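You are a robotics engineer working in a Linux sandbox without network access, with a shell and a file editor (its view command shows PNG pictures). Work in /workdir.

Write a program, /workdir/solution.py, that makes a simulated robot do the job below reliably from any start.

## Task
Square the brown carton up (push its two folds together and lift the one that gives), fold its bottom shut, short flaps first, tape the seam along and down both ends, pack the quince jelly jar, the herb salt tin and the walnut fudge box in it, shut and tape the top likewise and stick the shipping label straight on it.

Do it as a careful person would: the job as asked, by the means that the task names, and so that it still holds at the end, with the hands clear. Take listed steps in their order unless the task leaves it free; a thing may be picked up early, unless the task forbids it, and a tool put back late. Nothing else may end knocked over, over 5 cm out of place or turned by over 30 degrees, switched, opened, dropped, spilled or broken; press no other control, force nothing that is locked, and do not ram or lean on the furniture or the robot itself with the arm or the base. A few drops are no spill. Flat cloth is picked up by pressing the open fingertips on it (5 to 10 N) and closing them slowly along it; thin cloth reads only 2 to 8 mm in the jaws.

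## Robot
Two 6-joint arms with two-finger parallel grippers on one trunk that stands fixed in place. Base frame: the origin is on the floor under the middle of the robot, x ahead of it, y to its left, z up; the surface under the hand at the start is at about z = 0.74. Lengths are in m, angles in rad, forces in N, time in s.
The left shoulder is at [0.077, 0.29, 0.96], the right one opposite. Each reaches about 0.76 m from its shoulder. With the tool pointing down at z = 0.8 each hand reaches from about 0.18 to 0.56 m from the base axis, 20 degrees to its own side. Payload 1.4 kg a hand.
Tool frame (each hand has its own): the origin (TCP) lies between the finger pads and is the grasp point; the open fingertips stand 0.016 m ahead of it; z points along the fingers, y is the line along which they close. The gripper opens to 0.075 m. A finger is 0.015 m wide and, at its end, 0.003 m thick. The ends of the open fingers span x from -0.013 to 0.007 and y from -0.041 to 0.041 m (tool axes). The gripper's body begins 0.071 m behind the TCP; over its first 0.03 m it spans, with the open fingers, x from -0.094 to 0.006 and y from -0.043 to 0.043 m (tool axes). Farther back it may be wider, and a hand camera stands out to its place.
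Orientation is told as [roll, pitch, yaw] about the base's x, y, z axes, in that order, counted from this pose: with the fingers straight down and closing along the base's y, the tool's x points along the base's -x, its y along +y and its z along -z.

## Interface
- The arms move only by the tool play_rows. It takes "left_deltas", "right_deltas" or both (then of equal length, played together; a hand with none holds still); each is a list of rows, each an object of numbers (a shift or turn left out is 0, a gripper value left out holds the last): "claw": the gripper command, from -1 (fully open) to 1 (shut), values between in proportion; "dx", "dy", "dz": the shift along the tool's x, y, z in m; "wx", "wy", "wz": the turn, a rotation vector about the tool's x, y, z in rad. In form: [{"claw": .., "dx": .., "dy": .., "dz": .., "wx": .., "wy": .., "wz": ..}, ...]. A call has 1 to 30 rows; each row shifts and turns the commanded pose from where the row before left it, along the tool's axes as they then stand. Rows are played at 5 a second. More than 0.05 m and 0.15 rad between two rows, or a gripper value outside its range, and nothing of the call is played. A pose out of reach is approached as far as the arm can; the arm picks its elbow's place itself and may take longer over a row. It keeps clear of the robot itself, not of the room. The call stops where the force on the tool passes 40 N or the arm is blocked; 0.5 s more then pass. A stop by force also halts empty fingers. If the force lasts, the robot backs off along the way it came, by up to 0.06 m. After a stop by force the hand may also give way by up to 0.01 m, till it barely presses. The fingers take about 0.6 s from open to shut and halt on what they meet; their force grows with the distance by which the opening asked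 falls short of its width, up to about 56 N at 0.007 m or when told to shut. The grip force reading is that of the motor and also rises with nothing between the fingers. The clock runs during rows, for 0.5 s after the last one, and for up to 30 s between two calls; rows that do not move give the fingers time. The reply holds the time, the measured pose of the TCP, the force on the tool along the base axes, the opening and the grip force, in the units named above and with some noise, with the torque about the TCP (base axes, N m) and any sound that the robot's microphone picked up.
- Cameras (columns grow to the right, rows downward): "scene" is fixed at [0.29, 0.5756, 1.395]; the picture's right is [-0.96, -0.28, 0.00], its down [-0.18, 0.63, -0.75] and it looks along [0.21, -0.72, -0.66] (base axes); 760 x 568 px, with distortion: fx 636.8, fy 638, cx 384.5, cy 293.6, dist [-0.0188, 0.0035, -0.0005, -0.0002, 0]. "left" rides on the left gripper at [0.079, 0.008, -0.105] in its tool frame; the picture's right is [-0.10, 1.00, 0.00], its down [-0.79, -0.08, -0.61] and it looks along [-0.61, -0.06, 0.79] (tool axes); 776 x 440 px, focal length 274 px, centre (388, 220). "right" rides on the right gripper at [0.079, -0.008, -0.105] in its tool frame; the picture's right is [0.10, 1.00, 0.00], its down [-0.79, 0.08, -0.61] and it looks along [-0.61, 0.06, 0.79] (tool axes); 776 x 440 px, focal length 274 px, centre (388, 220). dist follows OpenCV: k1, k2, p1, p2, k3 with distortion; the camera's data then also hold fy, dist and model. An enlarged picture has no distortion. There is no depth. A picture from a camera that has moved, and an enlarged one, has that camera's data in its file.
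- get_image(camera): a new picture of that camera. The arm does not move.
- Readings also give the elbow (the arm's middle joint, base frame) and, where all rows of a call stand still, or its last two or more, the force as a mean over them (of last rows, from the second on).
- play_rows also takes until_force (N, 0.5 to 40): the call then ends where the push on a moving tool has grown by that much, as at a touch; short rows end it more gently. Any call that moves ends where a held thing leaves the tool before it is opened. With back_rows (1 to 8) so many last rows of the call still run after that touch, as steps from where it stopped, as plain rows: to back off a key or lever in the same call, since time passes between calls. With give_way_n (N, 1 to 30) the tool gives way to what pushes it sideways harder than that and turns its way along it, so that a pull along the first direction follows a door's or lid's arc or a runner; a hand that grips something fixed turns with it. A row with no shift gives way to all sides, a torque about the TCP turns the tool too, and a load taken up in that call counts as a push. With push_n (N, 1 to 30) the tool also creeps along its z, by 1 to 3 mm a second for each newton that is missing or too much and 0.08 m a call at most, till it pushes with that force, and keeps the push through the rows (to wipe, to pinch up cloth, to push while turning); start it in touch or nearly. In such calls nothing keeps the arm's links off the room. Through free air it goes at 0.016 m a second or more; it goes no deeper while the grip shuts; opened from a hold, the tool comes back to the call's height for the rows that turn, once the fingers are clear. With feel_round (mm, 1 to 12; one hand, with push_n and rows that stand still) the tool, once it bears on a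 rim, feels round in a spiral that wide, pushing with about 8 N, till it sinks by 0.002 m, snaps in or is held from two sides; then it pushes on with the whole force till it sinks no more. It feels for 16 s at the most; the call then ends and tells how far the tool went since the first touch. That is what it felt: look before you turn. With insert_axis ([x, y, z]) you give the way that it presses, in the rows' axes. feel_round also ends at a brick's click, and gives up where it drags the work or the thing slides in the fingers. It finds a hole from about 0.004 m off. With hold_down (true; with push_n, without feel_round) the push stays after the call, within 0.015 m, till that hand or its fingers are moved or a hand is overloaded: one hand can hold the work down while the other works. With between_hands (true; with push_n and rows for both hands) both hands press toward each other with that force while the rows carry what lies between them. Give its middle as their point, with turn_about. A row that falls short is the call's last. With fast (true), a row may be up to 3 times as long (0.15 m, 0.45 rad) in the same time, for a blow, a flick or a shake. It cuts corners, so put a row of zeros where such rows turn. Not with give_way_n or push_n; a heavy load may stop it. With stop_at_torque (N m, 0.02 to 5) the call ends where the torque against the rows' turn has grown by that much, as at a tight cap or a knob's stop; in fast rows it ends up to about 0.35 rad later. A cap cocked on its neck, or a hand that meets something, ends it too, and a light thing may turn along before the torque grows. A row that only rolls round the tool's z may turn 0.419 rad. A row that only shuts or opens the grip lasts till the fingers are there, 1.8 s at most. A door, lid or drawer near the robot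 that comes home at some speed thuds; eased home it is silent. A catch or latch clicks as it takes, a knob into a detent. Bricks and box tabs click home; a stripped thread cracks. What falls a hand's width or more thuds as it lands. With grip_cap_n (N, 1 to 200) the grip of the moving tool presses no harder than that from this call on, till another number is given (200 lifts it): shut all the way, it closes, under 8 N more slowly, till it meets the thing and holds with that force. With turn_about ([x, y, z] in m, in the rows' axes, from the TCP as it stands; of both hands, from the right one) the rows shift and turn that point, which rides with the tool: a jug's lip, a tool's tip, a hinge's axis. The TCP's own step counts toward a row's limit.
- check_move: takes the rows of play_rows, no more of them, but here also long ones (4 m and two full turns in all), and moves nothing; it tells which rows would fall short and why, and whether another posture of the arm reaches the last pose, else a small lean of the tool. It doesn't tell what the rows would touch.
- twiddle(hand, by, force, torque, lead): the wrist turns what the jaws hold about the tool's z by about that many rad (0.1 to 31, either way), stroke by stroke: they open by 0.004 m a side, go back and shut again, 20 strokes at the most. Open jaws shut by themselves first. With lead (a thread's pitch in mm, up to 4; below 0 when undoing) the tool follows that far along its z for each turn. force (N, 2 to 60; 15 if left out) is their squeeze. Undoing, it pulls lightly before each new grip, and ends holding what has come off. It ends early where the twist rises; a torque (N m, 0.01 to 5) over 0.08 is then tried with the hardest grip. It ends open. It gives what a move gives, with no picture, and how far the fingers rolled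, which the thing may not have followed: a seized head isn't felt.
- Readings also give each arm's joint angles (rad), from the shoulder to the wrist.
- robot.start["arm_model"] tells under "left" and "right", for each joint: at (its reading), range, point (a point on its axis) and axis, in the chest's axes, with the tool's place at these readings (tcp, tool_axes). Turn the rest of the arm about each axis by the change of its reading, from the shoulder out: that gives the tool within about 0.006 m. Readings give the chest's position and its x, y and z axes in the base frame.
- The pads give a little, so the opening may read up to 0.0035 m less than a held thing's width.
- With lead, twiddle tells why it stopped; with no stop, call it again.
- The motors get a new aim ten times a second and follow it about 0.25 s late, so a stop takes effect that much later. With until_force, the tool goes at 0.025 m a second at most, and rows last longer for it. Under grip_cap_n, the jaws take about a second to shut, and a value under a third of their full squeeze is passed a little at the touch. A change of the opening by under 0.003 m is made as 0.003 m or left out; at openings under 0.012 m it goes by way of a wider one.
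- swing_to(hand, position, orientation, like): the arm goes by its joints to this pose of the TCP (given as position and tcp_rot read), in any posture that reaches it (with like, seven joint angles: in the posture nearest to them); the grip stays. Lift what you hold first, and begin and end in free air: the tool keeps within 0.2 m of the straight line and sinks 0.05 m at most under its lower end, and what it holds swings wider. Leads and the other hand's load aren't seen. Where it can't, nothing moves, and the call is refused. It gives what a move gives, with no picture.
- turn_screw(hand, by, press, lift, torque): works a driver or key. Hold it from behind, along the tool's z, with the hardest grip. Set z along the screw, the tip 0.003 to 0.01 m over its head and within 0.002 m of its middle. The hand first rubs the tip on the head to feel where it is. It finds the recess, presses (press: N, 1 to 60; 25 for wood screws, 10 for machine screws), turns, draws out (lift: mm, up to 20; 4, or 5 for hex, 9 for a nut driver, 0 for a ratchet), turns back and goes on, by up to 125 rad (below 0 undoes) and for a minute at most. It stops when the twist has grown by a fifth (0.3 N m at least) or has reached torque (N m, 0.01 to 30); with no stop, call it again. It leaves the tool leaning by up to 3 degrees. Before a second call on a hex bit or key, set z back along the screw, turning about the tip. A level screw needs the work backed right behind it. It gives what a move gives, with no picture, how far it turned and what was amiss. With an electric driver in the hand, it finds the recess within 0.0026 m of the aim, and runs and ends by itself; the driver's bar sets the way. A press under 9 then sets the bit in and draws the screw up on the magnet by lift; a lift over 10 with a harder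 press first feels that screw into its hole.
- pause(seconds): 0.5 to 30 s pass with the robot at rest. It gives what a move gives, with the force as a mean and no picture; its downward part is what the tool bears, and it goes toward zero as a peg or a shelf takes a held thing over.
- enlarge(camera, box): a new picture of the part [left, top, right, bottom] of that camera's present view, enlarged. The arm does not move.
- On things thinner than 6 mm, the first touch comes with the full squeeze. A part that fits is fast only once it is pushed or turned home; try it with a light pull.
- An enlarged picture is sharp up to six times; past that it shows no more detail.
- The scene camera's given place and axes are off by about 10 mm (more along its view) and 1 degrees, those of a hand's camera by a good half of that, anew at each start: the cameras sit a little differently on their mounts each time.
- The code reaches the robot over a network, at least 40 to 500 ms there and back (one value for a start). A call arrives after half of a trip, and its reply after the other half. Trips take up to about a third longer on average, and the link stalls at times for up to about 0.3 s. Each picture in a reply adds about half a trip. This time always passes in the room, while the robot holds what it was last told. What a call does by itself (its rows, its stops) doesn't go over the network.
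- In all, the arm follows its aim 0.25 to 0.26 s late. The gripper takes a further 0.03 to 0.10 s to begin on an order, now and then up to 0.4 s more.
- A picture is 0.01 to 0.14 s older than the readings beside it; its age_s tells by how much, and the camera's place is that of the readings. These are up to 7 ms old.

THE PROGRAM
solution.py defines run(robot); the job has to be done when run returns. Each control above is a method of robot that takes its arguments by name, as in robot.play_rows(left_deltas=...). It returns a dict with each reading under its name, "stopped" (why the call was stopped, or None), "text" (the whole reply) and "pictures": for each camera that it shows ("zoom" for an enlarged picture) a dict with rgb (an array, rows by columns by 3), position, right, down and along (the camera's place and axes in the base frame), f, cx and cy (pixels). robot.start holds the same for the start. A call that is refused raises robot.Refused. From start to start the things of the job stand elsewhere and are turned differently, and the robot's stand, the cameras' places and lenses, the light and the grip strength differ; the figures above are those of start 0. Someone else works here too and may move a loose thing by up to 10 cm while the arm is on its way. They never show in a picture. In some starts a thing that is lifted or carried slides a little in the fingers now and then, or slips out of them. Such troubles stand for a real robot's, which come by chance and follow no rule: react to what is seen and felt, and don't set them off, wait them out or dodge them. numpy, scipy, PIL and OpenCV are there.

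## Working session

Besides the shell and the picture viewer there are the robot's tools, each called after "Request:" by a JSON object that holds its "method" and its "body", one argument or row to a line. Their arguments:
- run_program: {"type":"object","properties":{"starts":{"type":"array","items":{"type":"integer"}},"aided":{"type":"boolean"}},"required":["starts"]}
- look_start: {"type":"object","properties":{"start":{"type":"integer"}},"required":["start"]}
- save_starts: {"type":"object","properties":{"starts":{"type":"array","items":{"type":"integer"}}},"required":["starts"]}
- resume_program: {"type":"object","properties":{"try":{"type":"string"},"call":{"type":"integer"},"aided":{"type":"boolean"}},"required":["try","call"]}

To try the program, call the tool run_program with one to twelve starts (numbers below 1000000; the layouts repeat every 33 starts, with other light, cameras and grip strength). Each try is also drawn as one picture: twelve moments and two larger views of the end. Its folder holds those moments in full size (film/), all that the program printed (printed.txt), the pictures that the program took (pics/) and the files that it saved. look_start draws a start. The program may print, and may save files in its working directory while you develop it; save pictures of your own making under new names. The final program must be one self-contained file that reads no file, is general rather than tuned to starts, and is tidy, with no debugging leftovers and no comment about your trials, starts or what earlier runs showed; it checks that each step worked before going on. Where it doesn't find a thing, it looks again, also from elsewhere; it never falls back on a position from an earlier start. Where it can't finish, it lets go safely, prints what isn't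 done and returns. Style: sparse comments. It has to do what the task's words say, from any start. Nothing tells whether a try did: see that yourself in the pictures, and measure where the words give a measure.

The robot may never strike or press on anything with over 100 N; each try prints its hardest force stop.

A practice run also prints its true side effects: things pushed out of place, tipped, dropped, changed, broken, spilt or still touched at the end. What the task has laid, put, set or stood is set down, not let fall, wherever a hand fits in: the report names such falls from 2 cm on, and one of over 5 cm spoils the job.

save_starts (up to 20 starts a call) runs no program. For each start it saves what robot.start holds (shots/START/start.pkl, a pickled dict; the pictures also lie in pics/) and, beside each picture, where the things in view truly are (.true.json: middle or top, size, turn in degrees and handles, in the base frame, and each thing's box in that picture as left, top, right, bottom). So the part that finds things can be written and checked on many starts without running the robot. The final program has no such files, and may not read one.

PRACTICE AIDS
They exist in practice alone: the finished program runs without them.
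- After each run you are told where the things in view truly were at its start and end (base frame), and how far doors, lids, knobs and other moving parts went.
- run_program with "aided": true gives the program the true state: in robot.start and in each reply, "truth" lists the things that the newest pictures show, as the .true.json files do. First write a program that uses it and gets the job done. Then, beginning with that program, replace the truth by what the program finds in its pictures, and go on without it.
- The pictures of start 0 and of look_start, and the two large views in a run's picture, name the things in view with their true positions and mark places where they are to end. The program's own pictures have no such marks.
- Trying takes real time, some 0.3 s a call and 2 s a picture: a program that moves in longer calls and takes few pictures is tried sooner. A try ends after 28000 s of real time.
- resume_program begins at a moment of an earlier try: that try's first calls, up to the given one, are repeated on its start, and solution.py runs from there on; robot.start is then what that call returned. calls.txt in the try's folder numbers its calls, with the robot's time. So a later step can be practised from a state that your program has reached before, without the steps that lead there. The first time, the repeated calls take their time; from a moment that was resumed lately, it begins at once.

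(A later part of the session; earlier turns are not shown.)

```bash
cd /workdir; cat src/d_things.py src/h_carton.py
```

```text
# ---------------------------------------------------------------- the things

LONG, SHORT, CARD, FLAP = 0.21, 0.145, 0.0035, 0.0735
CREASE = {'front': 0.053, 'right': 0.049, 'back': 0.053, 'left': 0.049}
ENDS = {'bottom': -1, 'top': 1}
LID = 0.053 + CARD / 2
FRONT, BACK = ('front', 'bottom'), ('back', 'bottom')
SHORTS = (('right', 'bottom'), ('left', 'bottom'))


class Carton:
    """Frame: middle of the front wall's outside; x to the right wall, y to the top, z to the back wall."""

    def __init__(self, frame, angle, flaps=None):
        self.frame, self.angle, self.flaps = frame, angle, dict(flaps or {})

    def but(self, frame=None, angle=None, flaps=None):
        return Carton(self.frame if frame is None else frame, self.angle if angle is None else angle,
                      {**self.flaps, **(flaps or {})})

    def wall(self, name):
        """Frame on the inside of a wall, at the fold where it begins (x along it, z inward), and its length."""
        turn, x, up, length = {'front': (0, -1, 0, LONG), 'right': (self.angle, 1, 0, SHORT),
                               'back': (np.pi, 1, 1, LONG), 'left': (np.pi + self.angle, -1, 1, SHORT)}[name]
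        fold = np.array([x * LONG / 2, 0, CARD]) + up * SHORT * ry(-self.angle)[:, 0]
        return self.frame @ pose(ry(-turn), fold), length

    def flap(self, name, end, angle=None):
        """Frame in the middle of a flap's crease: y toward its free edge, z to its inner side."""
        W, length = self.wall(name)
        angle = self.flaps.get((name, end), 0) if angle is None else angle
        return W @ pose(rz(np.pi * (end == 'bottom')) @ rx(angle), [length / 2, ENDS[end] * CREASE[name], -CARD / 2])

    def panels(self):
        """Name, frame and two opposite corners of each piece of card."""
        for name, half in CREASE.items():
            W, length = self.wall(name)
            yield name, W, [0, -half, -CARD], [length, half, 0]
            for end in ENDS:
                yield (name, end), self.flap(name, end), [CARD - length / 2, 0, -CARD / 2], \
                    [length / 2 - CARD, FLAP, CARD / 2]

    def solids(self, without=()):
        return {name: box(T, lo, hi) for name, T, lo, hi in self.panels() if name not in without}

    def points(self):
        return np.vstack([apply(T, shell(lo, [*hi[:2], lo[2]], 0.035)) for _, T, lo, hi in self.panels()])

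    def resting(self):
        return self.but(raised(self.frame, TABLE - self.points()[:, 2].min()))

    def upright(self):
        """Whether it stands on a shut end."""
        return self.flaps.get(('front', 'top')) == np.pi / 2

    def middle(self):
        return apply(self.frame, EZ * CARD + SHORT / 2 * ry(-self.angle)[:, 0])

    def lid(self):
        """Frame on the shut 'bottom': x along the seam to the right wall, y to the back wall, z outward."""
        return pose(self.frame[:3, :3] @ rx(np.pi / 2), self.middle() - self.frame[:3, 1] * LID)

    def folded(self, front, back, short=None):
        """The same carton with its 'bottom' flaps folded by so many degrees."""
        shorts = {} if short is None else dict.fromkeys(SHORTS, rad(short))
        return self.but(flaps={FRONT: rad(front), BACK: rad(back), **shorts})


def standing(x, y, yaw, angle=np.pi / 2, upright=False):
    """The carton on end. Its upper end is called 'bottom'; the lower one is shut once it is turned for packing."""
    c = Carton(pose(rz(yaw) @ rx(-np.pi / 2)), angle, {(name, 'top'): upright * np.pi / 2 for name in CREASE})
    return c.but(shift([x, y, TABLE + (LID if upright else CREASE['front'] + FLAP)] - c.middle()) @ c.frame)


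GOODS = {'box': (.11, .05, .036), 'jar': (.054, .054, .075), 'tin': (.052, .052, .06)}
ROLLER = np.array([.1415, -.0505, .029])
LABEL, LABEL_HEIGHT = np.array([0.1, 0.064]), 0.075


def solids_of(name, T):
    """The solids of a loose thing that stands at T; those of the label are its stand's."""
    if name == 'gun':
        return {'roll': cylinder(T @ shift([.037, .0075, 0]), .0545, 0, .058),
                'roller': cylinder(T @ shift(ROLLER * [1, 1, 0]), .012, 0, .056),
                'blade': box(T, [.09, -.045, 0], [.135, -.022, .056]),
                'handle': box(T, [-.1535, -.028, .014], [-.03, -.006, .044])}
    if name == 'label':
        return {'post': box(T, [-.004, -.024, 0], [.07, .024, .074]),
                'plate': box(T, [-.022, -.021, .068], [.065, .021, .074]),
                'foot': box(T, [-.0225, -.045, 0], [.0825, .045, .017])}
    x, y, z = GOODS[name]
    return {'': box(T, [-x / 2, -y / 2, 0], [x / 2, y / 2, z]) if name == 'box' else cylinder(T, x / 2, 0, z)}


def points_of(name):
    if name == 'gun':
        return np.vstack([rings([.037, .0075], .0545, (0, .029, .058), 16), rings(ROLLER, .012, (0, .029, .056), 8),
                          shell([-.1535, -.028, .014], [-.03, -.006, .044], .025)])
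    x, y, z = GOODS[name]
    return shell([-x / 2, -y / 2, 0], [x / 2, y / 2, z], .02) if name == 'box' else rings([0, 0], x / 2, (0, z / 2, z))
# ---------------------------------------------------------------- squaring up and moving the carton

SPOT = {False: (0.445, -0.185, rad(135)), True: (0.467, -0.19, rad(135))}
TURNED = (0.425, -0.18, rad(112))
PAD = np.array([.003, -OPEN / 2, .011])
EDGE = EY * (CREASE['front'] + FLAP)
SPLAY = rad(-18)
MOVABLE = ('carton', 'gun', *GOODS)


def beyond_tips(width):
    points = hand_points(width)
    return points[points[:, 2] < -0.01]


def touch_options(point, R, *turns):
    options, cost = variants(R, *turns)
    return pose(options, -options @ point), cost


def on_fold(angle, out=0.0, up=0.0):
    """Where a pad lies on the right wall, next to the fold that gives, in the carton's frame."""
    lean = rad(np.interp(angle, [50, 100], [40, 22]))
    W = Carton(np.eye(4), rad(angle)).wall('right')[0]
    point = apply(W, [np.interp(angle, [15, 50], [.1415, .1285]), -.072, -CARD]) + [out, 0, up]
    return pose(axes([-np.sin(lean), 0, -np.cos(lean)], -EY), point)


def on_strip(y, z):
    return shift([.022, y, z])


def plan_opening(rig, C):
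    """How the left hand pins the lower flap and the right one lifts the fold, and the merit of that."""
    solids = rig.solids(without=MOVABLE)
    pins, cost = touch_options(TIP, axes([.4, .62, -1], -EX), (EX, 7), ([0, .85, .53], 30), (EZ, 12))
    stages = [(C @ on_strip(*p), solids) for p in ((-.117, .004), (-.145, .03))]
    stages.append((stages[0][0], TRUNK, C[:3, :3] @ [0, 2, -8]))
    k, merit = best_of('left', pins, stages, beyond_tips(0), 0, cost, 0.012)
    if merit < 0.1:
        return None, None, merit
    solids.update(arm_solids('left', stages[0][0] @ pins[k], 0))
    pads, cost = touch_options(PAD, np.eye(3), (EY, 55), (EZ, 14), (EX, 7))
    stages = [(C @ on_fold(*p), solids) for p in ((2, .01, .035), (2, .014), (18,), (50,), (48, .02, .04), (103,))]
    j, other = best_of('right', pads, stages, beyond_tips(OPEN), 0, cost, 0.012)
    return pins[k], pads[j], min(merit, other)


def plan_slide(rig, C, D):
    """The two hands' poses against the flat carton's folds, in its frame, and their merit."""
    holds, merit = {}, 1
    for hand, x, ways in (('left', -.111, [axes([.35, 0, -1], -EX)]),
                          ('right', .256, [axes(-EZ, EX), axes([.5, 0, -1], -EY)])):
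        options, cost = touch_options(TIP, ways, (EY, 15), (EX, 45), (EZ, 20))
        stages = [(T @ shift([x + SIDE[hand] * .008, 0, up]), rig.solids(without=MOVABLE, flat=Carton(T, FLAT).solids()))
                  for T, up in ((C, .04), (C, 0), (D, 0))]
        k, own = best_of(hand, options, stages, beyond_tips(0), 0, cost, 0.015)
        holds[hand], merit = shift([x, 0, .002]) @ options[k], min(merit, own)
    return holds, merit


def flat_goal(rig):
    """The nearest place for the flat carton at which it can be opened and stood up."""
    C = rig.carton.frame
    x, y, turn = grid(np.arange(-2, 5) * .025, np.arange(-4, 2) * .03, rad([-20, -10, 0, 10, 20]))
    costs = np.hypot(np.hypot(x, y), turn * 0.25) * 3
    rim = shell([-.11, -.127, .005], [.255, .127, .005], .03)
    best = (0.1, None)
    for k in np.argsort(costs):
        D = shift([x[k], y[k], 0]) @ C @ shift(EX * .07) @ pose(rz(turn[k])) @ shift(-EX * .07)
        worth = 0.6 if costs[k] else 1
        if best[0] >= min(worth - costs[k], 0.35):
            break
        if costs[k] and (rig.on_table(apply(D, [[.022, -.14, 0], [.26, -.072, 0]])).min() < 0.005 or
                         rig.room(apply(D, rim), MOVABLE).min() < 0.02):
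            continue
        merit = plan_opening(rig, D)[2]
        if merit > best[0]:
            merit = min(merit, plan_standing(rig, Carton(D, rad(45)))[0], plan_slide(rig, C, D)[1] if costs[k] else 1)
        best = max(best, (min(merit, worth) - costs[k], D), key=lambda pair: pair[0])
    need(best[1] is not None, 'the flat carton lies out of reach')
    return best[1]


def slide_flat(rig, D):
    C = rig.carton.frame
    holds, merit = plan_slide(rig, C, D)
    need(merit > 0.1, 'the flat carton cannot be slid')

    def both(T, out=0.0, up=0.0):
        return {hand: T @ shift([SIDE[hand] * out, 0, up]) @ holds[hand] for hand in HANDS}

    def squeeze(T, force, down):
        return {hand: T[:3, :3] @ [-SIDE[hand] * force, 0, -down] for hand in HANDS}

    rig.travel(**both(C, .01, .04), jaws=dict.fromkeys(HANDS, 0))
    C = rig.confirm(0.015).frame
    rig.settle(*HANDS)
    rig.expect(Carton(D, FLAT))
    rig.move(**both(C, .01), step=.015, pushes=squeeze(C, 0, 1.5))
    rig.move(**both(C), step=.005, pushes=squeeze(C, 3.5, 1.5))
    rig.move(**both(D), step=.01, turn=.03, pushes=squeeze(D, 3.5, 1.5))
    rig.move(**both(D, .01), step=.01, pushes=squeeze(D, 0, 0))
    rig.move(**both(D, .01, .05))
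    rig.review()


def pin_flap(rig, C, pin):
    """Sets the left fingertips on the strip of the lower flap that the upper one leaves bare."""
    y = -.124
    for _ in range(6):
        rig.move(left=C @ on_strip(y - .008, .02) @ pin, pushes={'left': 0 * EZ}, step=.015)
        rig.move(left=C @ on_strip(y, .004) @ pin, step=.005)
        rig.press(left=C[:3, :3] @ [0, .7, -3])
        miss = short_of_flap(rig.view('left'), C, apply(rig['left'].now(), FINGER_ENDS.mean(0))) - 0.0042
        rig.debug(f'pin {y:.4f} {miss:.4f}')
        if abs(miss) < 0.0016:
            break
        y += np.clip(miss, -.01, .01)
    need(abs(miss) < 0.0016, 'the lower flap cannot be pinned')
    rig.press(left=C[:3, :3] @ [0, 2, -8])


def open_up(rig):
    """Pins the lower flap, pushes the right fold toward the left one and lifts it till the walls give."""
    c = rig.carton
    pin, pad, merit = plan_opening(rig, c.frame)
    need(merit > 0.1, 'the flat carton lies out of reach')
    rig['right'].point = PAD
    rig.travel(left=c.frame @ on_strip(-.145, .035) @ pin, right=c.frame @ on_fold(2, .01, .035) @ pad,
               jaws={'left': 0, 'right': OPEN})
    C = rig.confirm(0.015).frame
    pin_flap(rig, C, pin)
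    rig.expect(Carton(C, rad(45)), Carton(C, FLAT), Carton(C, rad(22)))
    rig.move(right=C @ on_fold(2, .016, .015) @ pad, step=.01)
    rig.settle('right')
    rig.move(right=C @ on_fold(2, .014) @ pad, step=.01, pushes={'right': -EZ * 2.5})
    rig.move(right=C @ on_fold(2, .002) @ pad, step=.005, pushes={'right': C[:3, :3] @ [-3.5, -.4, -2]})
    rig.debug('touch')
    rig.move(right=[C @ on_fold(t) @ pad for t in np.linspace(3, 20, 12)], step=.008, turn=.1,
             pushes={'right': C[:3, :3] @ [-4, -.4, 1]})
    rig.debug('20')
    rig.move(right=[C @ on_fold(t) @ pad for t in np.linspace(22, 103, 48)], step=.02, turn=.1,
             pushes={'right': C[:3, :3] @ [-1.5, -.4, 0]})
    rig.debug('opened')
    rig.move(right=[C @ on_fold(*p) @ pad for p in (*((t, .004) for t in np.linspace(95, 48, 7)), (48, .02, .05))],
             step=.025, pushes={'right': 0 * EZ})
    rig.debug('eased')
    rig.press(left=0 * EZ)
    rig.move(left=C @ on_strip(-.155, .04) @ pin)
    rig.debug('unpinned')
    rig['right'].point = TIP
    rig.believe(rig.outcomes[0])
    rig.travel(left=REST['left'])
    rig.review()


def slanted(slant, side):
    """The tool's axes with the jaws astride a flap, coming in over its free edge at a slant."""
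    z = np.c_[np.sin(rad(slant)), -np.cos(rad(slant)), 0 * slant]
    y = side[:, None] * EZ
    return np.stack([np.cross(y, z), y, z], -1)


def pinches(slants, places, depth):
    """Ways to take a flap by its faces, in the flap's frame, with the slant and the place of each."""
    slant, place, side = grid(slants, places, (-1, 1))
    tips = np.c_[place, 0 * place + FLAP - depth, 0 * place]
    return pose(slanted(slant, side), tips) @ shift(-TIP), slant, place


def pinched(rig, *hands):
    need(min(rig[hand].width for hand in hands) > 0.0008, 'a flap is not between the fingers')


def tilted(E, degrees):
    """The carton's frame when it is tilted about the far edge of its lowest flap, which lies at E."""
    return E @ pose(rx(-rad(degrees))) @ shift(-EDGE)


def astride(F, degrees, aside):
    """A flap's frame, tipped outward about its free edge and shifted to its outer side."""
    return F @ shift(EY * FLAP) @ pose(rx(-rad(degrees))) @ shift([0, -FLAP, -aside])


def rising(c, lift):
    """The states of the half-open carton on its way from lying to standing at the work spot."""
    goal = standing(*SPOT[False], c.angle)
    first, last = c.frame @ shift(EDGE), goal.frame @ shift(EDGE) @ pose(rx(np.pi / 2))
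    way = [(0, 34, 0), (.05, 38, .6), (.25, 45, 1), (.5, 52, 1), (.75, 62, 1), (1, 72, .5), (1, 72, 0), (1, 90, 0)]
    return [c.but(tilted(raised(between(first, last, t), up * lift), tilt), flaps={BACK: SPLAY if up else SPLAY / 2})
            for t, tilt, up in way]


def before_flap(c, pitch):
    return shift(EZ * .015 - c.frame[:3, 1] * .035) @ astride(c.flap(*BACK), pitch, .022)


def plan_standing(rig, c):
    """The merit of the right hand's best hold on the upper long flap, that hold, its pitch, and the carton's way."""
    holds, slant, place = pinches(range(-56, 57, 8), (-.06, -.03, 0, .03, .06), 0.035)
    around, best = rig.solids(without=MOVABLE), (-9, None, None, None)
    for lift, pitch in zip(*grid((.03, .06, .09), (40, 52))):
        way, extra = rising(c, lift), lift + 0.005 * pitch - 0.23
        stages = [(T, {**around, **s.solids([BACK])})
                  for T, s in ((before_flap(c, pitch), c), *((s.flap(*BACK), s) for s in way))]
        k, merit = best_of('right', holds, stages, hand_points(.02), 0, abs(place) * 2 + abs(slant) * .002, 0.012)
        merit = min(merit, rig.room(np.vstack([s.points() for s in way]), MOVABLE).min() / 0.025)
        best = max(best, (merit - extra, holds[k], pitch, way), key=lambda plan: plan[0])
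        if merit > 0.7:
            break
    return best


def stand_up(rig):
    """The right hand takes the half-open carton by its upper long flap and stands it bottom up."""
    c = rig.carton
    merit, H, pitch, way = plan_standing(rig, c)
    need(merit > 0, 'the right hand finds no way to stand the carton up')
    A = astride(c.flap(*BACK), pitch, .022) @ H
    rig.travel(right=before_flap(c, pitch) @ H, jaws={'right': OPEN})
    rig.confirm()
    rig.expect(way[-1], c)
    rig.move(right=A, step=.015)
    skews = np.linspace(pitch, 0, 7)
    widths = 0.035 * np.sin(rad(skews)) + 0.004
    path = [astride(c.but(tilted(c.frame @ shift(EDGE), .7 * (pitch - skew))).flap(*BACK, -rad(.3 * (pitch - skew))),
                    skew, (width - 0.004) / 2) @ H for skew, width in zip(skews, widths)]
    rig.play({'right': [between(A, path[0], .5), path[0], path[0], *path, path[-1], path[-1]]},
             {'right': [widths[0] + .004] * 3 + [*widths[1:-1], 0]})
    pinched(rig, 'right')
    poses = [s.flap(*BACK) @ H for s in way]
    for part in (poses[1:6], poses[6:]):
        rig.move(right=part, step=.022)
    rig.debug('stood')
    rig.grip('right', 0.05, 3)
    rig.move(right=raised(poses[-1], 0.012) @ shift(-EZ * 0.06))
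    rig.review()


def square_up(rig, most=152):
    """Both hands take a long flap and push the two sharp folds together, past square, so that it stays square."""
    c, flaps = rig.carton, {'right': BACK, 'left': FRONT}
    holds, slant, place = pinches(range(-48, 49, 8), (-.06, -.03, 0, .03, .06), 0.035)

    def sheared(angle, up=0.006):
        s = standing(*SPOT[False], rad(angle))
        return s.but(raised(s.frame, up), flaps=dict.fromkeys(flaps.values(), SPLAY))

    states = [c.but(raised(c.frame, 0.006), flaps=dict.fromkeys(flaps.values(), SPLAY)), sheared(95), sheared(most)]
    H = {}
    for hand, flap in flaps.items():
        stages = [(s.flap(*flap) @ shift(EY * out), {**rig.solids(carton=s.solids([flap])),
                                                     **(arm_solids('right', s.flap(*BACK) @ H['right'], .02) if H else {})})
                  for s, out in ((states[0], .04), *((s, 0) for s in states))]
        H[hand] = holds[select(hand, 'square the carton', holds, stages, hand_points(.02),
                               abs(place) * 2 + abs(slant) * .002)]

    def both(states):
        return {hand: [s.flap(*flap) @ H[hand] for s in states] for hand, flap in flaps.items()}

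    A = {hand: astride(c.flap(*flap), np.degrees(c.flaps.get(flap, 0) - SPLAY), 0) @ H[hand] for hand, flap in flaps.items()}
    rig.travel(**{hand: T @ shift(-EZ * .055) for hand, T in A.items()}, jaws=dict.fromkeys(HANDS, .06))
    rig.confirm(0.012)
    rig.expect(standing(*SPOT[False], rad(88)).folded(-6, -6))
    rig.move(**A, step=.02)
    rig.together(both([states[0].but(c.frame)]), jaws=dict.fromkeys(HANDS, 0))
    rig.press(2, left=0 * EZ)
    pinched(rig, *HANDS)
    rig.together(both([states[0], *map(sheared, np.linspace(np.degrees(c.angle) + 10, most, 11))]), .02)
    rig.call('pause', seconds=4)
    rig.debug('sheared')
    rig.together(both([*map(sheared, np.linspace(most, 88, 6)), sheared(88, 0)]), .02)
    rig.play({hand: [rig[hand].aim] * 3 for hand in HANDS}, dict.fromkeys(HANDS, .05))
    rig.move(**{hand: raised(rig[hand].aim, .012) @ shift(-EZ * .075) for hand in HANDS})
    rig.review()


def turn_over(rig):
    """Two fingertips lift the carton by its ends and roll it toward its heavy, shut side."""
    c, lid = rig.carton, rig.carton.lid()
    first = lid[2, 2] > 0.5
    pivot = apply(lid, [0, 0, -.075])
    start, end = planar(*pivot[:2], heading(lid[:3, 0]), pivot[2]), planar(*TURNED, .818)
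    top = .888 if first else .856
    way = [(0, pivot[2], 0, 0), (.15, (pivot[2] + top) / 2 + .005, 10, 10), (.5, top, 36, 36), (1, top - .015, 65, 65),
           (1, end[2, 3], 65, 90)]
    frames = [between(start, end, t) for t, *_ in way]
    frames = [raised(P, z - P[2, 3]) for P, (_, z, *_) in zip(frames, way)]
    H = {}
    for hand in HANDS:
        inward = EX * SIDE[hand]
        F = shift(-inward * (LONG / 2 + CARD))
        stages = [(start @ shift(-inward * .02) @ F, rig.solids())]
        for P, (*_, turn, roll) in zip(frames, way):
            T = P @ pose(rx(rad(turn))) @ F
            body = c.but(P @ pose(rx(rad(roll))) @ inv(start) @ c.frame).solids()
            stages += [(T, rig.solids(carton=body)), (T, TRUNK, P[:3, :3] @ inward * 7)]
        hold, merit = choose(hand, stages, lambda R: 0.3 * np.abs(np.arccos(R[..., 2] @ inward) - rad(55)))
        need(merit > 0.1, f'the {hand} hand finds no way to turn the carton over')
        H[hand] = F @ hold

    def both(P, turn, out=0.0):
        return {hand: P @ pose(rx(rad(turn)), -EX * SIDE[hand] * out) @ H[hand] for hand in HANDS}

    def squeeze(P, force, up=0.0):
        return {hand: P[:3, 0] * SIDE[hand] * force + EZ * up for hand in HANDS}

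    rig.travel(**both(start, 0, .02), jaws=dict.fromkeys(HANDS, 0))
    rig.confirm()
    on_side, shut = (c.but(end @ pose(rx(rad(roll))) @ inv(start) @ c.frame) for roll in (90 * first, 0))
    rig.expect(standing(*TURNED, upright=True), on_side.resting(), shut.resting())
    rig.move(**both(start, 0, .004), step=.01)
    rig.settle(*HANDS)
    rig.move(**both(start, 0), step=.005, pushes=squeeze(start, 7))
    for P, (*_, turn, roll) in zip(frames[1:], way[1:]):
        rig.together(both(P, turn), .015, .09, pushes=squeeze(P, 7, .6 * (roll < 90)))
        rig.debug(f'turn {roll}')
    rig.press(**squeeze(end, 0))
    rig.move(**both(end, 65, .03), step=.012)
    rig.things['carton'] = {**rig.outcomes[0].solids(), 'side': box(end, [-.11, -.11, -.1], [.11, .11, .075])}
    rig.travel(**REST)
    rig.review()


def turned_over(rig):
    """Whether the carton stands upright. Its outline is the same either way up, so the tape has to tell."""
    c = rig.carton
    if abs(c.frame[2, 1]) > 0.7:
        place = (*c.middle()[:2], heading(c.frame[:3, 0]), c.angle)
        bottom_up = standing(*place).folded(90, 90, 90)
        cover = tape_cover(rig.views, bottom_up.lid(), np.arange(-.08, .081, .01))
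        if np.isfinite(cover) and c.upright() == (cover > 0.5):
            rig.believe(bottom_up if cover > 0.5 else standing(*place, True))
    return rig.carton.upright()


def at_spot(c):
    x, y, yaw = SPOT[c.upright()]
    off = c.middle()[:2] - [x, y]
    return off[0] > -0.012 and np.hypot(*off) < 0.025 and abs(wrap(heading(c.frame[:3, 0]) - yaw)) < rad(6)


def shift_carton(rig):
    """The right hand slides the open carton to the work spot by an upright flap."""
    c = rig.carton
    goal = c.but(standing(*SPOT[c.upright()], c.angle, c.upright()).frame)
    holds, slant, place = pinches(range(-48, 49, 8), (-.04, -.02, 0, .02, .04), .03)
    rig.travel(left=REST['left'])
    stages = [(raised(s.flap(*BACK), up), rig.solids('right', carton=s.solids([BACK])))
              for s in (c, goal) for up in (0, .04)]
    H = holds[select('right', 'slide the carton', holds, stages, hand_points(.04), abs(slant) * .003 + abs(place) * 3)]
    A, B = c.flap(*BACK) @ H, goal.flap(*BACK) @ H
    rig.travel(right=raised(A, 0.045), jaws={'right': 0.05})
    rig.confirm(0.012)
    rig.expect(goal)
    rig.move(right=A, step=0.02)
    rig.settle('right')
    rig.grip('right', [.03, .015, .005, 0], 5)
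    pinched(rig, 'right')
    rig.move(right=[raised(between(A, B, t), 0.003) for t in (.2, .8)] + [B], step=0.015, turn=0.07)
    rig.settle('right')
    rig.grip('right', 0.04, 4)
    rig.move(right=raised(B, 0.045))
    rig.review()
```

```bash
cd /workdir; cat src/m_job.py dev/lab.py
```

```text
# ---------------------------------------------------------------- the job

VISITS = (('right', [.3, .8, -.8]), ('left', [.3, -.8, -.7]), ('right', [.6, .2, -1]))


class Job(Rig):
    """The arms, and what is known of the things on the table."""

    def __init__(self, robot):
        super().__init__(robot)
        self.places, self.carton, self.outcomes, self.views = {}, None, (), []
        self.table = self.width = self.home = self.label = None

    def survey(self):
        views, angles, scenes = look_around(self)
        flat = calibrate(self, views, angles)
        self.believe(Carton(planar(*flat), FLAT))
        parts = flat_carton(flat)
        for name, middle in (('gun', (.42, -.48)), *((name, (.47, .1)) for name in (*GOODS, 'label'))):
            x = find(views[::2], name, middle, 0.28)[0]
            x = fit(views, appearance(name), x, (.01, .01, .1), (.005, .003))[0]
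            self.note(name, planar(*x))
            parts += appearance(name)(x)
        self.scene_fix = align_scene(scenes, parts, self.carton.middle())
        self.table, self.width, self.things['others'] = map_table(views, self.things, self.carton.middle()[:2])

    def on_table(self, P):
        """How far the points lie inside the table's edges."""
        x, y, _ = np.moveaxis(apply(inv(self.table), P), -1, 0)
        return np.minimum(x, np.minimum(y, self.width - y))

    def room(self, P, without=()):
        """How far the points lie from all things."""
        return np.min([distance(solid, P) for name, solid in self.solids(None, without).items() if name != 'table'], 0)

    def believe(self, carton):
        self.carton, self.things['carton'] = carton, carton.solids()

    def note(self, name, T):
        if name == 'label' and T[0, 0] < 0:
            T = T @ pose(rz(np.pi))
        self.places[name], self.things[name] = T, solids_of(name, T)

    def glance(self, around):
        """Views of the points from the scene camera, and from each hand that happens to have them in sight."""
        views = [self.view('scene', around)]
        for hand, arm in self.arms.items():
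            Y = apply(inv(arm.now() @ arm.mount @ arm.lens), around)
            if (np.abs(Y[:, :2]) < Y[:, 2:] * [1.3, .75]).all(1).mean() > 0.3:
                views.append(self.view(hand))
        return views

    def visit(self, hand, target, direction, distance):
        """A view of the target from a free hand, which then goes back; none if it cannot get there."""
        back = self[hand].aim
        if self[hand].push.any() or len(self[hand].load):
            return []
        try:
            self.travel(**{hand: view_pose(self, hand, target, direction, distance)})
        except Failed:
            return []
        view = self.view(hand)
        self.travel(**{hand: back})
        return [view]

    def see(self, name, hand, closely=False):
        """Finds a loose thing again, first where it was, then all round and from other sides."""
        T = self.places[name]
        x, middle = np.r_[T[:2, 3], heading(T[:3, 0])], T[:3, 3] + EZ * 0.04
        views = self.visit(hand, middle, [.4, 0, -1], 0.22) if closely else [self.view(hand)]
        found, share = fit(views, appearance(name), x, (.02, .02, .2 if SYMMETRY[name] else 1e-6))[:2]
        for radius, side in ((.12, None), (.15, 0), (.25, .5), (.25, -.5)):
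            if share > 0.5:
                break
            views += [self.view('scene', middle + shell([-radius] * 3, [radius] * 3, 1))] if side is None else \
                self.visit(hand, middle, [.4, side, -1], 0.36)
            found, share = find(views, name, x[:2], radius)
        need(share > 0.35, f'the {name} is not to be seen')
        self.note(name, planar(*found[:2], x[2] + (wrap(found[2] - x[2], SYMMETRY[name]) if SYMMETRY[name] else 0)))
        return self.places[name]

    def see_carton(self, *guesses):
        """Finds the carton in one of the guessed states; looks from other sides as long as it is in doubt."""
        P, middle = guesses[0].points(), guesses[0].middle()
        self.views = views = self.glance(middle + (P - middle) * 1.7)
        for hand, direction in (*VISITS, (None, None)):
            fits = [fit_carton(views, c, 0) for c in guesses]
            if len(fits) > 1 or fits[0][1] < 0.55:
                fits += [fit_carton(views, c, 0.13) for c in guesses]
            carton, share, error = max(fits, key=lambda found: found[1])
            self.debug_fit(views, guesses, 0, carton, share, error)
            if share > 0.4:
                self.believe(carton)
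            if not hand or (share > 0.5 and error < 0.003):
                break
            views += self.visit(hand, carton.middle() if share > 0.4 else middle, direction, 0.36)
        need(share > 0.4, 'the carton is not to be seen as it should stand')
        return carton

    def expect(self, *outcomes):
        """Notes how the carton may come out of what the hands are about to do."""
        self.outcomes = outcomes

    def review(self):
        """Looks how the carton has come out."""
        self.believe(self.outcomes[0])
        self.see_carton(*self.outcomes)

    def confirm(self, within=0.008):
        """Makes sure that the carton is still where the hands were sent."""
        before = self.carton.frame
        need((np.array(gap(self.see_carton(self.carton).frame, before)) < [within, 0.08]).all(), 'the carton has moved')
        return self.carton


def let_be(rig):
    """Sets down what is held, lets go of the carton and draws the hands back."""
    rig.things['carton'] = {(k, name): solid for k, c in enumerate([rig.carton, *rig.outcomes])
                            for name, solid in c.solids().items()}
    for hand, arm in rig.arms.items():
        if arm.lost_load():
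            name, H = arm.held
            G = arm.now() @ inv(H)
            rig.note(name, planar(*G[:2, 3], heading(G[:3, 0])))
            arm.carry()
    for hand in sorted(HANDS, key=lambda hand: rig[hand].held is not None):
        arm = rig[hand]
        with suppress(Failed):
            rig.press(**{hand: 0 * EZ})
            if not arm.held:
                let_go(rig, hand, min(OPEN, arm.width + 0.025 * (arm.jaws < 0.001 < arm.width)))
            rig.move(**{hand: raised(arm.aim, .05) if arm.held else raised(arm.aim, .01) @ shift(-EZ * .05)}, step=.02)
        with suppress(Failed):
            if arm.held:
                put_down(rig, hand, rig.places[arm.held[0]])
            rig.travel(**{hand: REST[hand]})


def persist(rig, action, done=None, tries=3):
    """Repeats an action till its aim is seen to be reached, or it runs through; a hitch means a fresh start."""
    reason = 'it does not come out as it should'
    for _ in range(tries):
        if done and done(rig.carton):
            return
        try:
            rig.expect()
            action(rig)
            if not done:
                return
        except Failed as hitch:
            reason = str(hitch)
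            rig.debug('HITCH ' + reason)
            let_be(rig)
            rig.see_carton(rig.carton, *rig.outcomes)
    need(done and done(rig.carton), reason)


def lay_flat_open(rig):
    flat = flat_goal(rig)
    sliding = sum(gap(flat, rig.carton.frame)) > 0.001
    make_room(rig, flat, sliding)
    if sliding:
        slide_flat(rig, flat)
    open_up(rig)


def square(rig):
    def next_step(rig):
        c = rig.carton
        if abs(c.frame[2, 1]) > 0.7:
            square_up(rig)
        elif c.angle > rad(33):
            stand_up(rig)
            rig.mark('stood')
        else:
            lay_flat_open(rig)
            rig.mark('half')

    persist(rig, next_step, lambda c: abs(c.frame[2, 1]) > 0.7 and rad(85) < c.angle < rad(99), 12)


def shut(rig):
    def bent(*flaps):
        return lambda c: min(c.flaps.get(flap, 0) for flap in flaps) > rad(30 if len(flaps) == 1 else 60)

    persist(rig, shift_carton, lambda c: at_spot(c) or bent(FRONT)(c))
    persist(rig, fold_short_flaps, bent(*SHORTS))
    rig.mark('short%d' % rig.carton.upright())
    persist(rig, shift_carton, at_spot)
    persist(rig, bend_front_flap, bent(FRONT))
    persist(rig, bend_back_flap, bent(BACK))


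def seal(rig):
    try:
        persist(rig, tape)
    except Failed:
        if not (min(rig.carton.flaps.get(flap, 0) for flap in (FRONT, BACK)) > rad(85) and taped(rig)):
            raise


def pack(rig):
    persist(rig, shift_carton, at_spot)
    for name in STOWAGE:
        persist(rig, lambda rig: stow(rig, name), lambda c: name not in rig.places, 4)


def label(rig):
    persist(rig, stick_label)
    check_label(rig)


def finish(rig):
    persist(rig, return_gun, lambda c: (np.array(gap(rig.places['gun'], rig.home)) < [0.03, 0.3]).all())
    rig.travel(**REST)


STEPS = [('look round', lambda rig: rig.survey()),
         ('lay the tape gun ready', lambda rig: persist(rig, stage_gun)),
         ('square the carton up', square),
         ('fold the bottom shut', shut),
         ('tape the bottom', seal),
         ('turn the carton over', lambda rig: persist(rig, turn_over, lambda c: turned_over(rig), 5)),
         ('pack the goods', pack),
         ('fold the top shut', shut),
         ('tape the top', seal),
         ('stick the label on', label),
         ('put the tape gun back', finish)]


def run(robot):
    rig = Job(robot)
    for k, (_, step) in enumerate(STEPS):
        try:
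            step(rig)
        except Exception as trouble:
            left = [name for name, _ in STEPS[k:]]
            with suppress(Exception):
                let_be(rig)
                finish(rig)
                left.pop()
            print(f'Stopped, since {trouble}. Not done: {", ".join(left) or "nothing"}.')
            return
    print('The carton is packed, taped and labelled.')
"""Development harness: loads src/*.py, adds truth-based looking, marks and prints."""
import os, sys, glob, pickle, time
for _f in sorted(glob.glob('/workdir/src/[a-z]_*.py')): exec(compile(open(_f).read(), _f, 'exec'))
np.set_printoptions(precision=3, suppress=True, linewidth=220)
DRY = bool(os.environ.get('DRY')); deg = np.degrees
def mm(v): return np.round(np.asarray(v)*1000).astype(int)
def true_carton(things):
    """Carton from one picture's truth."""
    t = {x['name'].replace('brown carton ', ''): x for x in things}
    w = [v['now'] if 'back' not in k else 180-v['now'] for k, v in t.items() if k.endswith('wall')]
    if not w: return None
    c = Carton(np.eye(4), rad(w[0])); P = []; Q = []; A = []; B = []
    for k, v in t.items():
        s = k.split()
        if k == 'brown carton': P.append(EZ*CARD/2); Q.append(v['centre'])
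        elif s[-1] == 'wall':
            W, L = c.wall(s[0]); P.append(apply(W, [L/2, 0, -CARD/2])); Q.append(v['centre']); A.append(-EY); B.append(v['axis'])
        elif s[-1] == 'flap':
            F = c.flap(s[0], s[1], 0); P.append(F[:3, 3]); Q.append(v['pivot']); A.append(F[:3, 0]); B.append(v['axis']); c.flaps[s[0], s[1]] = rad(v['now'])
    P, Q = np.array(P), np.array(Q); R = Rotation.align_vectors(np.r_[Q-Q.mean(0), np.array(B)*.07], np.r_[P-P.mean(0), np.array(A)*.07])[0].as_matrix()
    c.frame = pose(R, Q.mean(0)-R@P.mean(0)); return c
def describe(c):
    R = c.frame[:3, :3]
    return (f"mid={mm(c.middle())} x={R[:,0].round(2)} y={R[:,1].round(2)} wall={deg(c.angle):.1f} " +
            ' '.join(f'{k[0][0]}{k[1][0]}={deg(a):.0f}' for k, a in sorted(c.flaps.items(), key=lambda a: a[0][::-1]) if abs(a) > .03))
def why(hand, H, stages, P, grace=0.):
    for F, S, *f in stages:
        q, m = ik(hand, F@H); q = leaning(hand, q, f[0]) if f else q; d = {k: clearance(hand, q[None], P, {k: v}, grace)[0] for k, v in S.items()}; k = min(d, key=d.get)
        print(f'     p={mm((F@H)[:3,3])} z={(F@H)[:3,2].round(2)} q={q.round(2)} m={m:.2f} {k} {d[k]*1000:.0f}')
def canon(c, packed=None):
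    """True carton relabelled so that its upper end is 'bottom' and x points to the left."""
    if abs(c.frame[2,1])<.7: return c
    M=c.middle(); R=c.frame[:3,:3]; fl=dict(c.flaps); ang=c.angle; sw={'front':'back','back':'front','left':'right','right':'left','top':'bottom','bottom':'top'}
    if R[2,1]>0: R=R@rx(np.pi); ang=np.pi-ang; fl={(sw[n] if n in('front','back') else n,sw[e]):a for (n,e),a in fl.items()}
    if R[1,0]<0: R=R@ry(np.pi); fl={(sw[n],e):a for (n,e),a in fl.items()}
    n=Carton(pose(R),ang,fl); return n.but(shift(M-n.middle())@n.frame)

NAMES={'box':'walnut fudge box','jar':'quince jelly jar','tin':'herb salt tin','gun':'red tape gun','label':'shipping label'}
OPT=dict(cheat=True,debug=True,quiet=False,roller=1)
def _getstate(v): return {k:x for k,x in v.__dict__.items() if k!='colour'}
def _setstate(v,d):
    v.__dict__.update(d); red,green,blue=np.log(cv2.GaussianBlur(v.rgb.astype(np.float32),(0,0),.6)+4).transpose(2,0,1)
    v.colour=np.dstack([red-green,green-blue,(red+green+blue)/3]); v.colour[~v.free]=np.nan
View.__getstate__=_getstate; View.__setstate__=_setstate
def caller(k=2): return sys._getframe(k).f_code.co_name
def cdiff(c,t):
    d=logr(c.frame[:3,:3]@t.frame[:3,:3].T); fl=[f'{k[0][0]}{k[1][0]}{deg(c.flaps.get(k,0)-a):+.0f}' for k,a in t.flaps.items() if abs(c.flaps.get(k,0)-a)>.1]
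    e=(c.middle()-t.middle())*1000; bad=np.linalg.norm(e)>6 or np.linalg.norm(d)>.06 or abs(c.angle-t.angle)>.08
    return f"err={e.round(1)} rot={deg(d).round(1)} wall{deg(c.angle-t.angle):+.1f} {' '.join(fl)}",bad
class Lab(Job):
    def __init__(s, robot):
        s.n=0; s.t=0; s.truth={}; s.tc=None; s.M=np.eye(4); s.fits=[]; s.take(robot.start); Job.__init__(s,robot)
    def take(s,r):
        if r.get('truth') and not DRY:
            for t in r['truth']: s.truth[t['name']]=t
            s.tc=true_carton(r['truth']) or s.tc
    def true(s): return canon(s.tc.but(s.M@s.tc.frame))
    def true_place(s,name):
        t=s.truth[NAMES[name]]; return s.M@planar(*t['centre'][:2],rad(t['yaw']+90*(name=='label')))
    def call(s,name,**k):
        r=Job.call(s,name,**k); s.n+=1; s.take(r)
        if name=='play_rows' and not DRY:
            with open('joints.pkl','ab') as f:
                for h,a in s.arms.items():
                    if h+'_deltas' in k: q=ik(h,a.read)[0]; pickle.dump(dict(n=s.n,hand=h,cmd=ik(h,a.command)[0],read=q,aim=a.angles(a.aim),at=a.joints(),give=a.give(q,a.push),lag=a.lag,push=a.push,weight=a.weight,rows=len(k[h+'_deltas']),F=r[h+'_force'],who=caller(4)+'.'+caller(3)),f)
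        if any('out of reach' in k for k in r): print('  SHORT',s.n,caller(4),caller(5),[k for k in r if 'out of reach' in k][0][:150])
        if 'left_position' in r:
            s.r=r; s.t=r['time']; extra=[l for l in r['text'].split('\n') if l.strip() and not l.startswith(('time','left_','right_','chest','left joints','right joints','stops so far'))]
            if extra: print('  TEXT',s.n,' / '.join(extra)[:200])
        return r
    def play(s,paths,jaws=None,pushes=None,**o):
        if DRY:
            out={}
            for h,p in paths.items():
                q=ik(h,np.array(p[::2]+p[-1:]))[0]; P=np.vstack([hand_points(np.ravel((jaws or {}).get(h,s[h].jaws))[-1]),s[h].load])
                for k,v in s.solids(None if len(paths)==2 else h,['carton']).items():
                    if k not in('table','load') and (d:=clearance(h,q,P,{k:v}).min())<.003 and not (k.split()[0] in NAMES and k.split()[0]==getattr(s,'cur',0)): out[h[0]+':'+k]=int(d*1000)
            if len(paths)==2:
                d=min(clearance('right',ik('right',paths['right'][min(i,len(paths['right'])-1)])[0][None],s['right'].points(),arm_solids('left',paths['left'][min(i,len(paths['left'])-1)],s['left'].jaws))[0] for i in range(0,max(map(len,paths.values())),2))
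                if d<.005: out['arms']=int(d*1000)
            f=sys._getframe(1)
            while f.f_code.co_name in('move','press','grip','settle','together','play'): f=f.f_back
            if out: print('  CLOSE',f.f_code.co_name,f.f_lineno,out)
        Job.play(s,paths,jaws,pushes,**o)
        if DRY:
            for h,w in (jaws or {}).items():
                if np.ravel(w)[-1]==0:
                    f=sys._getframe(1); W=.002
                    while f:
                        if f.f_code.co_name=='pick_up': W=GRIPS[f.f_locals['name']][0]
                        f=f.f_back
                    s[h].width=s.robot.w[h]=W
    def survey(s):
        if not DRY:
            Job.survey(s); print('  found',*[f"{k} {mm((s.places[k]-s.true_place(k))[:2,3])}" for k in NAMES if NAMES[k] in s.truth],'table',mm(s.table[:2,3]),deg(heading(s.table[:3,0])).round(),s.width,len(s.things['others'])); return
        L=pickle.load(open('/workdir/dev/layouts.pkl','rb'))[s.robot.n]; s.believe(Carton(L['carton'],FLAT)); s.table,s.width,s.things['others']=L['table']
        for k in NAMES: s.note(k,L[k])
        for h in HANDS: s.robot.T[h]=s[h].read=s[h].aim=ASIDE[h]; s[h].sync()
    def debug_cal(s,x,a,b):
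        t=s.truth['brown carton']; s.M=planar(*x[30:])@inv(planar(*t['centre'][:2],rad(t['yaw'])))
        print(f'  cal {np.median(abs(a)):.2f} {np.median(abs(b)):.2f}',deg(x[:6]).round(1),deg(x[12:18]).round(1),'trunk',mm(x[24:30]),'flat',mm(x[30:32]),deg(x[32]).round())
    def see(s,name,hand,**k):
        s.cur=name
        if DRY:
            if k: s.visit(hand,s.places[name][:3,3]+EZ*.04,[.4,0,-1],.22)
            return s.places[name]
        s.truth.pop(NAMES[name],None); before=s.places[name]; s.seen=[]
        try: G=Job.see(s,name,hand,**k)
        finally: pickle.dump((s.seen,name,before,s.true_place(name) if NAMES[name] in s.truth else None),open(f'see_{s.n:03}.pkl','wb'))
        if NAMES[name] in s.truth:
            T=s.true_place(name); print(f'[{s.n} {s.t:.0f}s] {caller()} {name} at',mm(G[:2,3]),'moved',mm((G-before)[:2,3]),'err',((G-T)[:2,3]*1000).round(1),deg(wrap(heading(G[:3,0])-heading(T[:3,0]),SYMMETRY[name] or 1e-9)).round(1),'tilt',s.truth[NAMES[name]].get('tilt'),len(s.seen))
        return G
    def view(s,*a,**k):
        if DRY: return None
        v=Job.view(s,*a,**k); s.seen=getattr(s,'seen',[])[-7:]+[v]; return v
    def debug_fit(s,views,guesses,radius,c,share,error):
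        s.fits.append(f"{''.join(v.camera[0] for v in views)}:{share:.2f}/{error*1000:.1f}"); s.last=(views,guesses,radius)
    def see_carton(s,*guesses,**k):
        if DRY: s.believe(guesses[0]); return s.carton
        who=caller(3) if caller() in('review','confirm') else caller(); who+='?'*(caller()=='confirm')
        s.fits=[]
        try: c=Job.see_carton(s,*guesses,**k)
        except Failed:
            if not OPT['cheat']: raise
            c=guesses[0]
        finally: pickle.dump((*s.last,s.true()),open(f'fit_{s.n:03}.pkl','wb'))
        t=s.true(); text,bad=cdiff(c,t); print(f'[{s.n} {s.t:.0f}s]',who,describe(t),'|',text,*s.fits,'BAD'*int(bad))
        if bad and OPT['cheat']:
            g=min(guesses,key=lambda g:gap(g.frame,t.frame)[1]+abs(g.angle-t.angle)); s.believe(g.but(t.frame,t.angle if g.angle!=FLAT else None,{k:a for k,a in t.flaps.items() if g.flaps.get(k)!=np.pi/2}))
        return s.carton
    def debug(s,tag):
        if tag.startswith('HITCH'): print(f'[{s.n} {s.t:.0f}s]',tag); assert not DRY,tag
        if DRY or not OPT['debug']: return
        s.call('get_image',camera='scene'); c=s.true(); F=c.lid() if abs(c.frame[2,1])>.7 else c.frame
        print(f'[{s.n} {s.t:.0f}s] ({tag})',describe(c),*[f"{h[0]}:{mm(apply(inv(F)@s[h].now(),s[h].point))} e={mm(F[:3,:3].T@(apply(s[h].now(),s[h].point)-apply(s[h].aim,s[h].point)))}" for h in HANDS])
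    def debug_roller(s,lid,H,place,along,up):
        if DRY or not OPT['roller']: return
        R=s['right']; G=R.now()@inv(H); r=s.r; t=''
        if OPT['roller']>1:
            s.truth.pop(NAMES['gun'],None); s.call('get_image',camera='scene'); g=s.truth.get(NAMES['gun'])
            if g:
                L=s.true().lid(); c,h=apply(s.M,g['centre']),apply(s.M,g['handles'][0]); Q=Rotation.align_vectors([h-c,G[:3,2]],[[-.094,-.017,0],EZ],[np.inf,1])[0].as_matrix()
                t=f"true {mm(apply(inv(L),c+Q@(ROLLER-[0,0,.029])))} slip {deg(logr(G[:3,:3].T@Q)).round(0)} tilt {g['tilt']} lid {mm((inv(lid)@L)[:3,3])}"
        print(f"   {s.n} {np.array([*place,along,up])} at {mm(apply(inv(lid)@G,ROLLER))} w {R.width*1000:.1f} F {(lid[:3,:3].T@r['right_force']).round(0)}",t)
    def debug_tape(s,views,F,lengths):
        print('  tape',''.join(v.camera[0] for v in views),tape_cover(views,F,lengths)); pickle.dump((views,F,lengths,s.true()),open(f'tape_{s.n:03}_{len(lengths)}_{lengths[0]*1000:.0f}.pkl','wb'))
    def debug_label(s,views,L,x,share,errors):
        t=s.truth.get(NAMES['label']); print('  label',''.join(v.camera[0] for v in views),(x*[1000,1000,57,1000,57,57]).round(1),f'{share:.2f}',(errors[:3]*[1000,1000,57]).round(1),'true',mm(apply(s.M,t['centre'])-L[:3,3]),deg(wrap(rad(t['yaw']+90)+heading(s.M[:3,0])-heading(L[:3,0]),np.pi)).round(1),t['tilt'])
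        pickle.dump((views,L),open(f'label_{s.n:03}.pkl','wb'))
    def mark(s,name):
        if not DRY: pickle.dump({k:v for k,v in s.__dict__.items() if k not in('robot','seen','last','r')},open(f'mark_{name}.pkl','wb')); print('MARK',name,'call',s.n)
def describe(c):
    R=c.frame[:3,:3]
    return (f"{mm(c.middle())} yaw={deg(heading(R[:,0])):.0f} up={R[2,1]:.2f} wall={deg(c.angle):.1f} "+' '.join(f'{k[0][0]}{k[1][0]}={deg(a):.0f}' for k,a in sorted(c.flaps.items(),key=lambda a:a[0][::-1]) if abs(a)>.05 and not(k[1]=='top' and abs(a-1.57)<.1)))
_best_of=best_of
def best_of(hand,options,*a,**k):
    i,m=_best_of(hand,options,*a,**k); f=sys._getframe(1)
    if (f.f_code.co_name=='select' or (f.f_code.co_name=='choose' and f.f_locals['spread'] is None)) and m<(.45 if OPT['quiet'] else .7):
        T=a[0][0][0]@(options[i] if np.ndim(options)==3 else options[0,i]); print(f"  low {hand[0]} {f.f_locals.get('what',caller(3))}: m={m:.2f} z={T[:3,2].round(2)}")
        if m<.2 and np.ndim(options)==3 and not OPT['quiet']: why(hand,options[i],a[0],a[1])
    return i,m
if DRY: short_of_flap=lambda *a:.005
def start(robot,steps,mark=None):
    if mark:
        g=Lab.__new__(Lab); g.__dict__.update(pickle.load(open(f'/workdir/runs/{mark}.pkl','rb'))); g.robot=robot
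        if DRY: robot.T={h:g[h].command for h in HANDS}; robot.w={h:g[h].width for h in HANDS}
    else: g=Lab(robot)
    for k in steps:
        try:
            g.expect()
            if callable(k): k(g)
            else: STEPS[k][1](g); g.mark(f's{k}')
        except Failed as e:
            print('FAILED',k,e)
            if DRY and not OPT['quiet']: raise
            break
    return g
if DRY:
    taped=lambda rig: [rig.travel(**{h:view_pose(rig,h,apply(rig.carton.lid(),[w*.1085,0,-.025]),-w*rig.carton.lid()[:3,0]-.7*EZ,.26)}) or rig.travel(**{h:b}) for h,w,b in (('right',-1,rig['right'].aim),('left',1,rig['left'].aim))]
    see_label=lambda rig,L,loose:(np.eye(4),1)
    Arm.realign=lambda s:None
    _now=Arm.now; Arm.now=lambda s: s.aim if hasattr(s,'aim') else _now(s)
def torques(g,F):
    for h in HANDS:
        a=g[h]; qc=ik(h,a.command)[0]; qr=ik(h,a.read)[0]; R=F[:3,:3].T
        print(f'     {h[0]} cmd-read',mm(qc-qr),'ff',mm(a.give(qr,a.push)),'lag',a.lag.round(1),'miss',mm(a.angles(a.aim)-a.joints()),'F',(R@g.r[h+'_force']).round(0))
```

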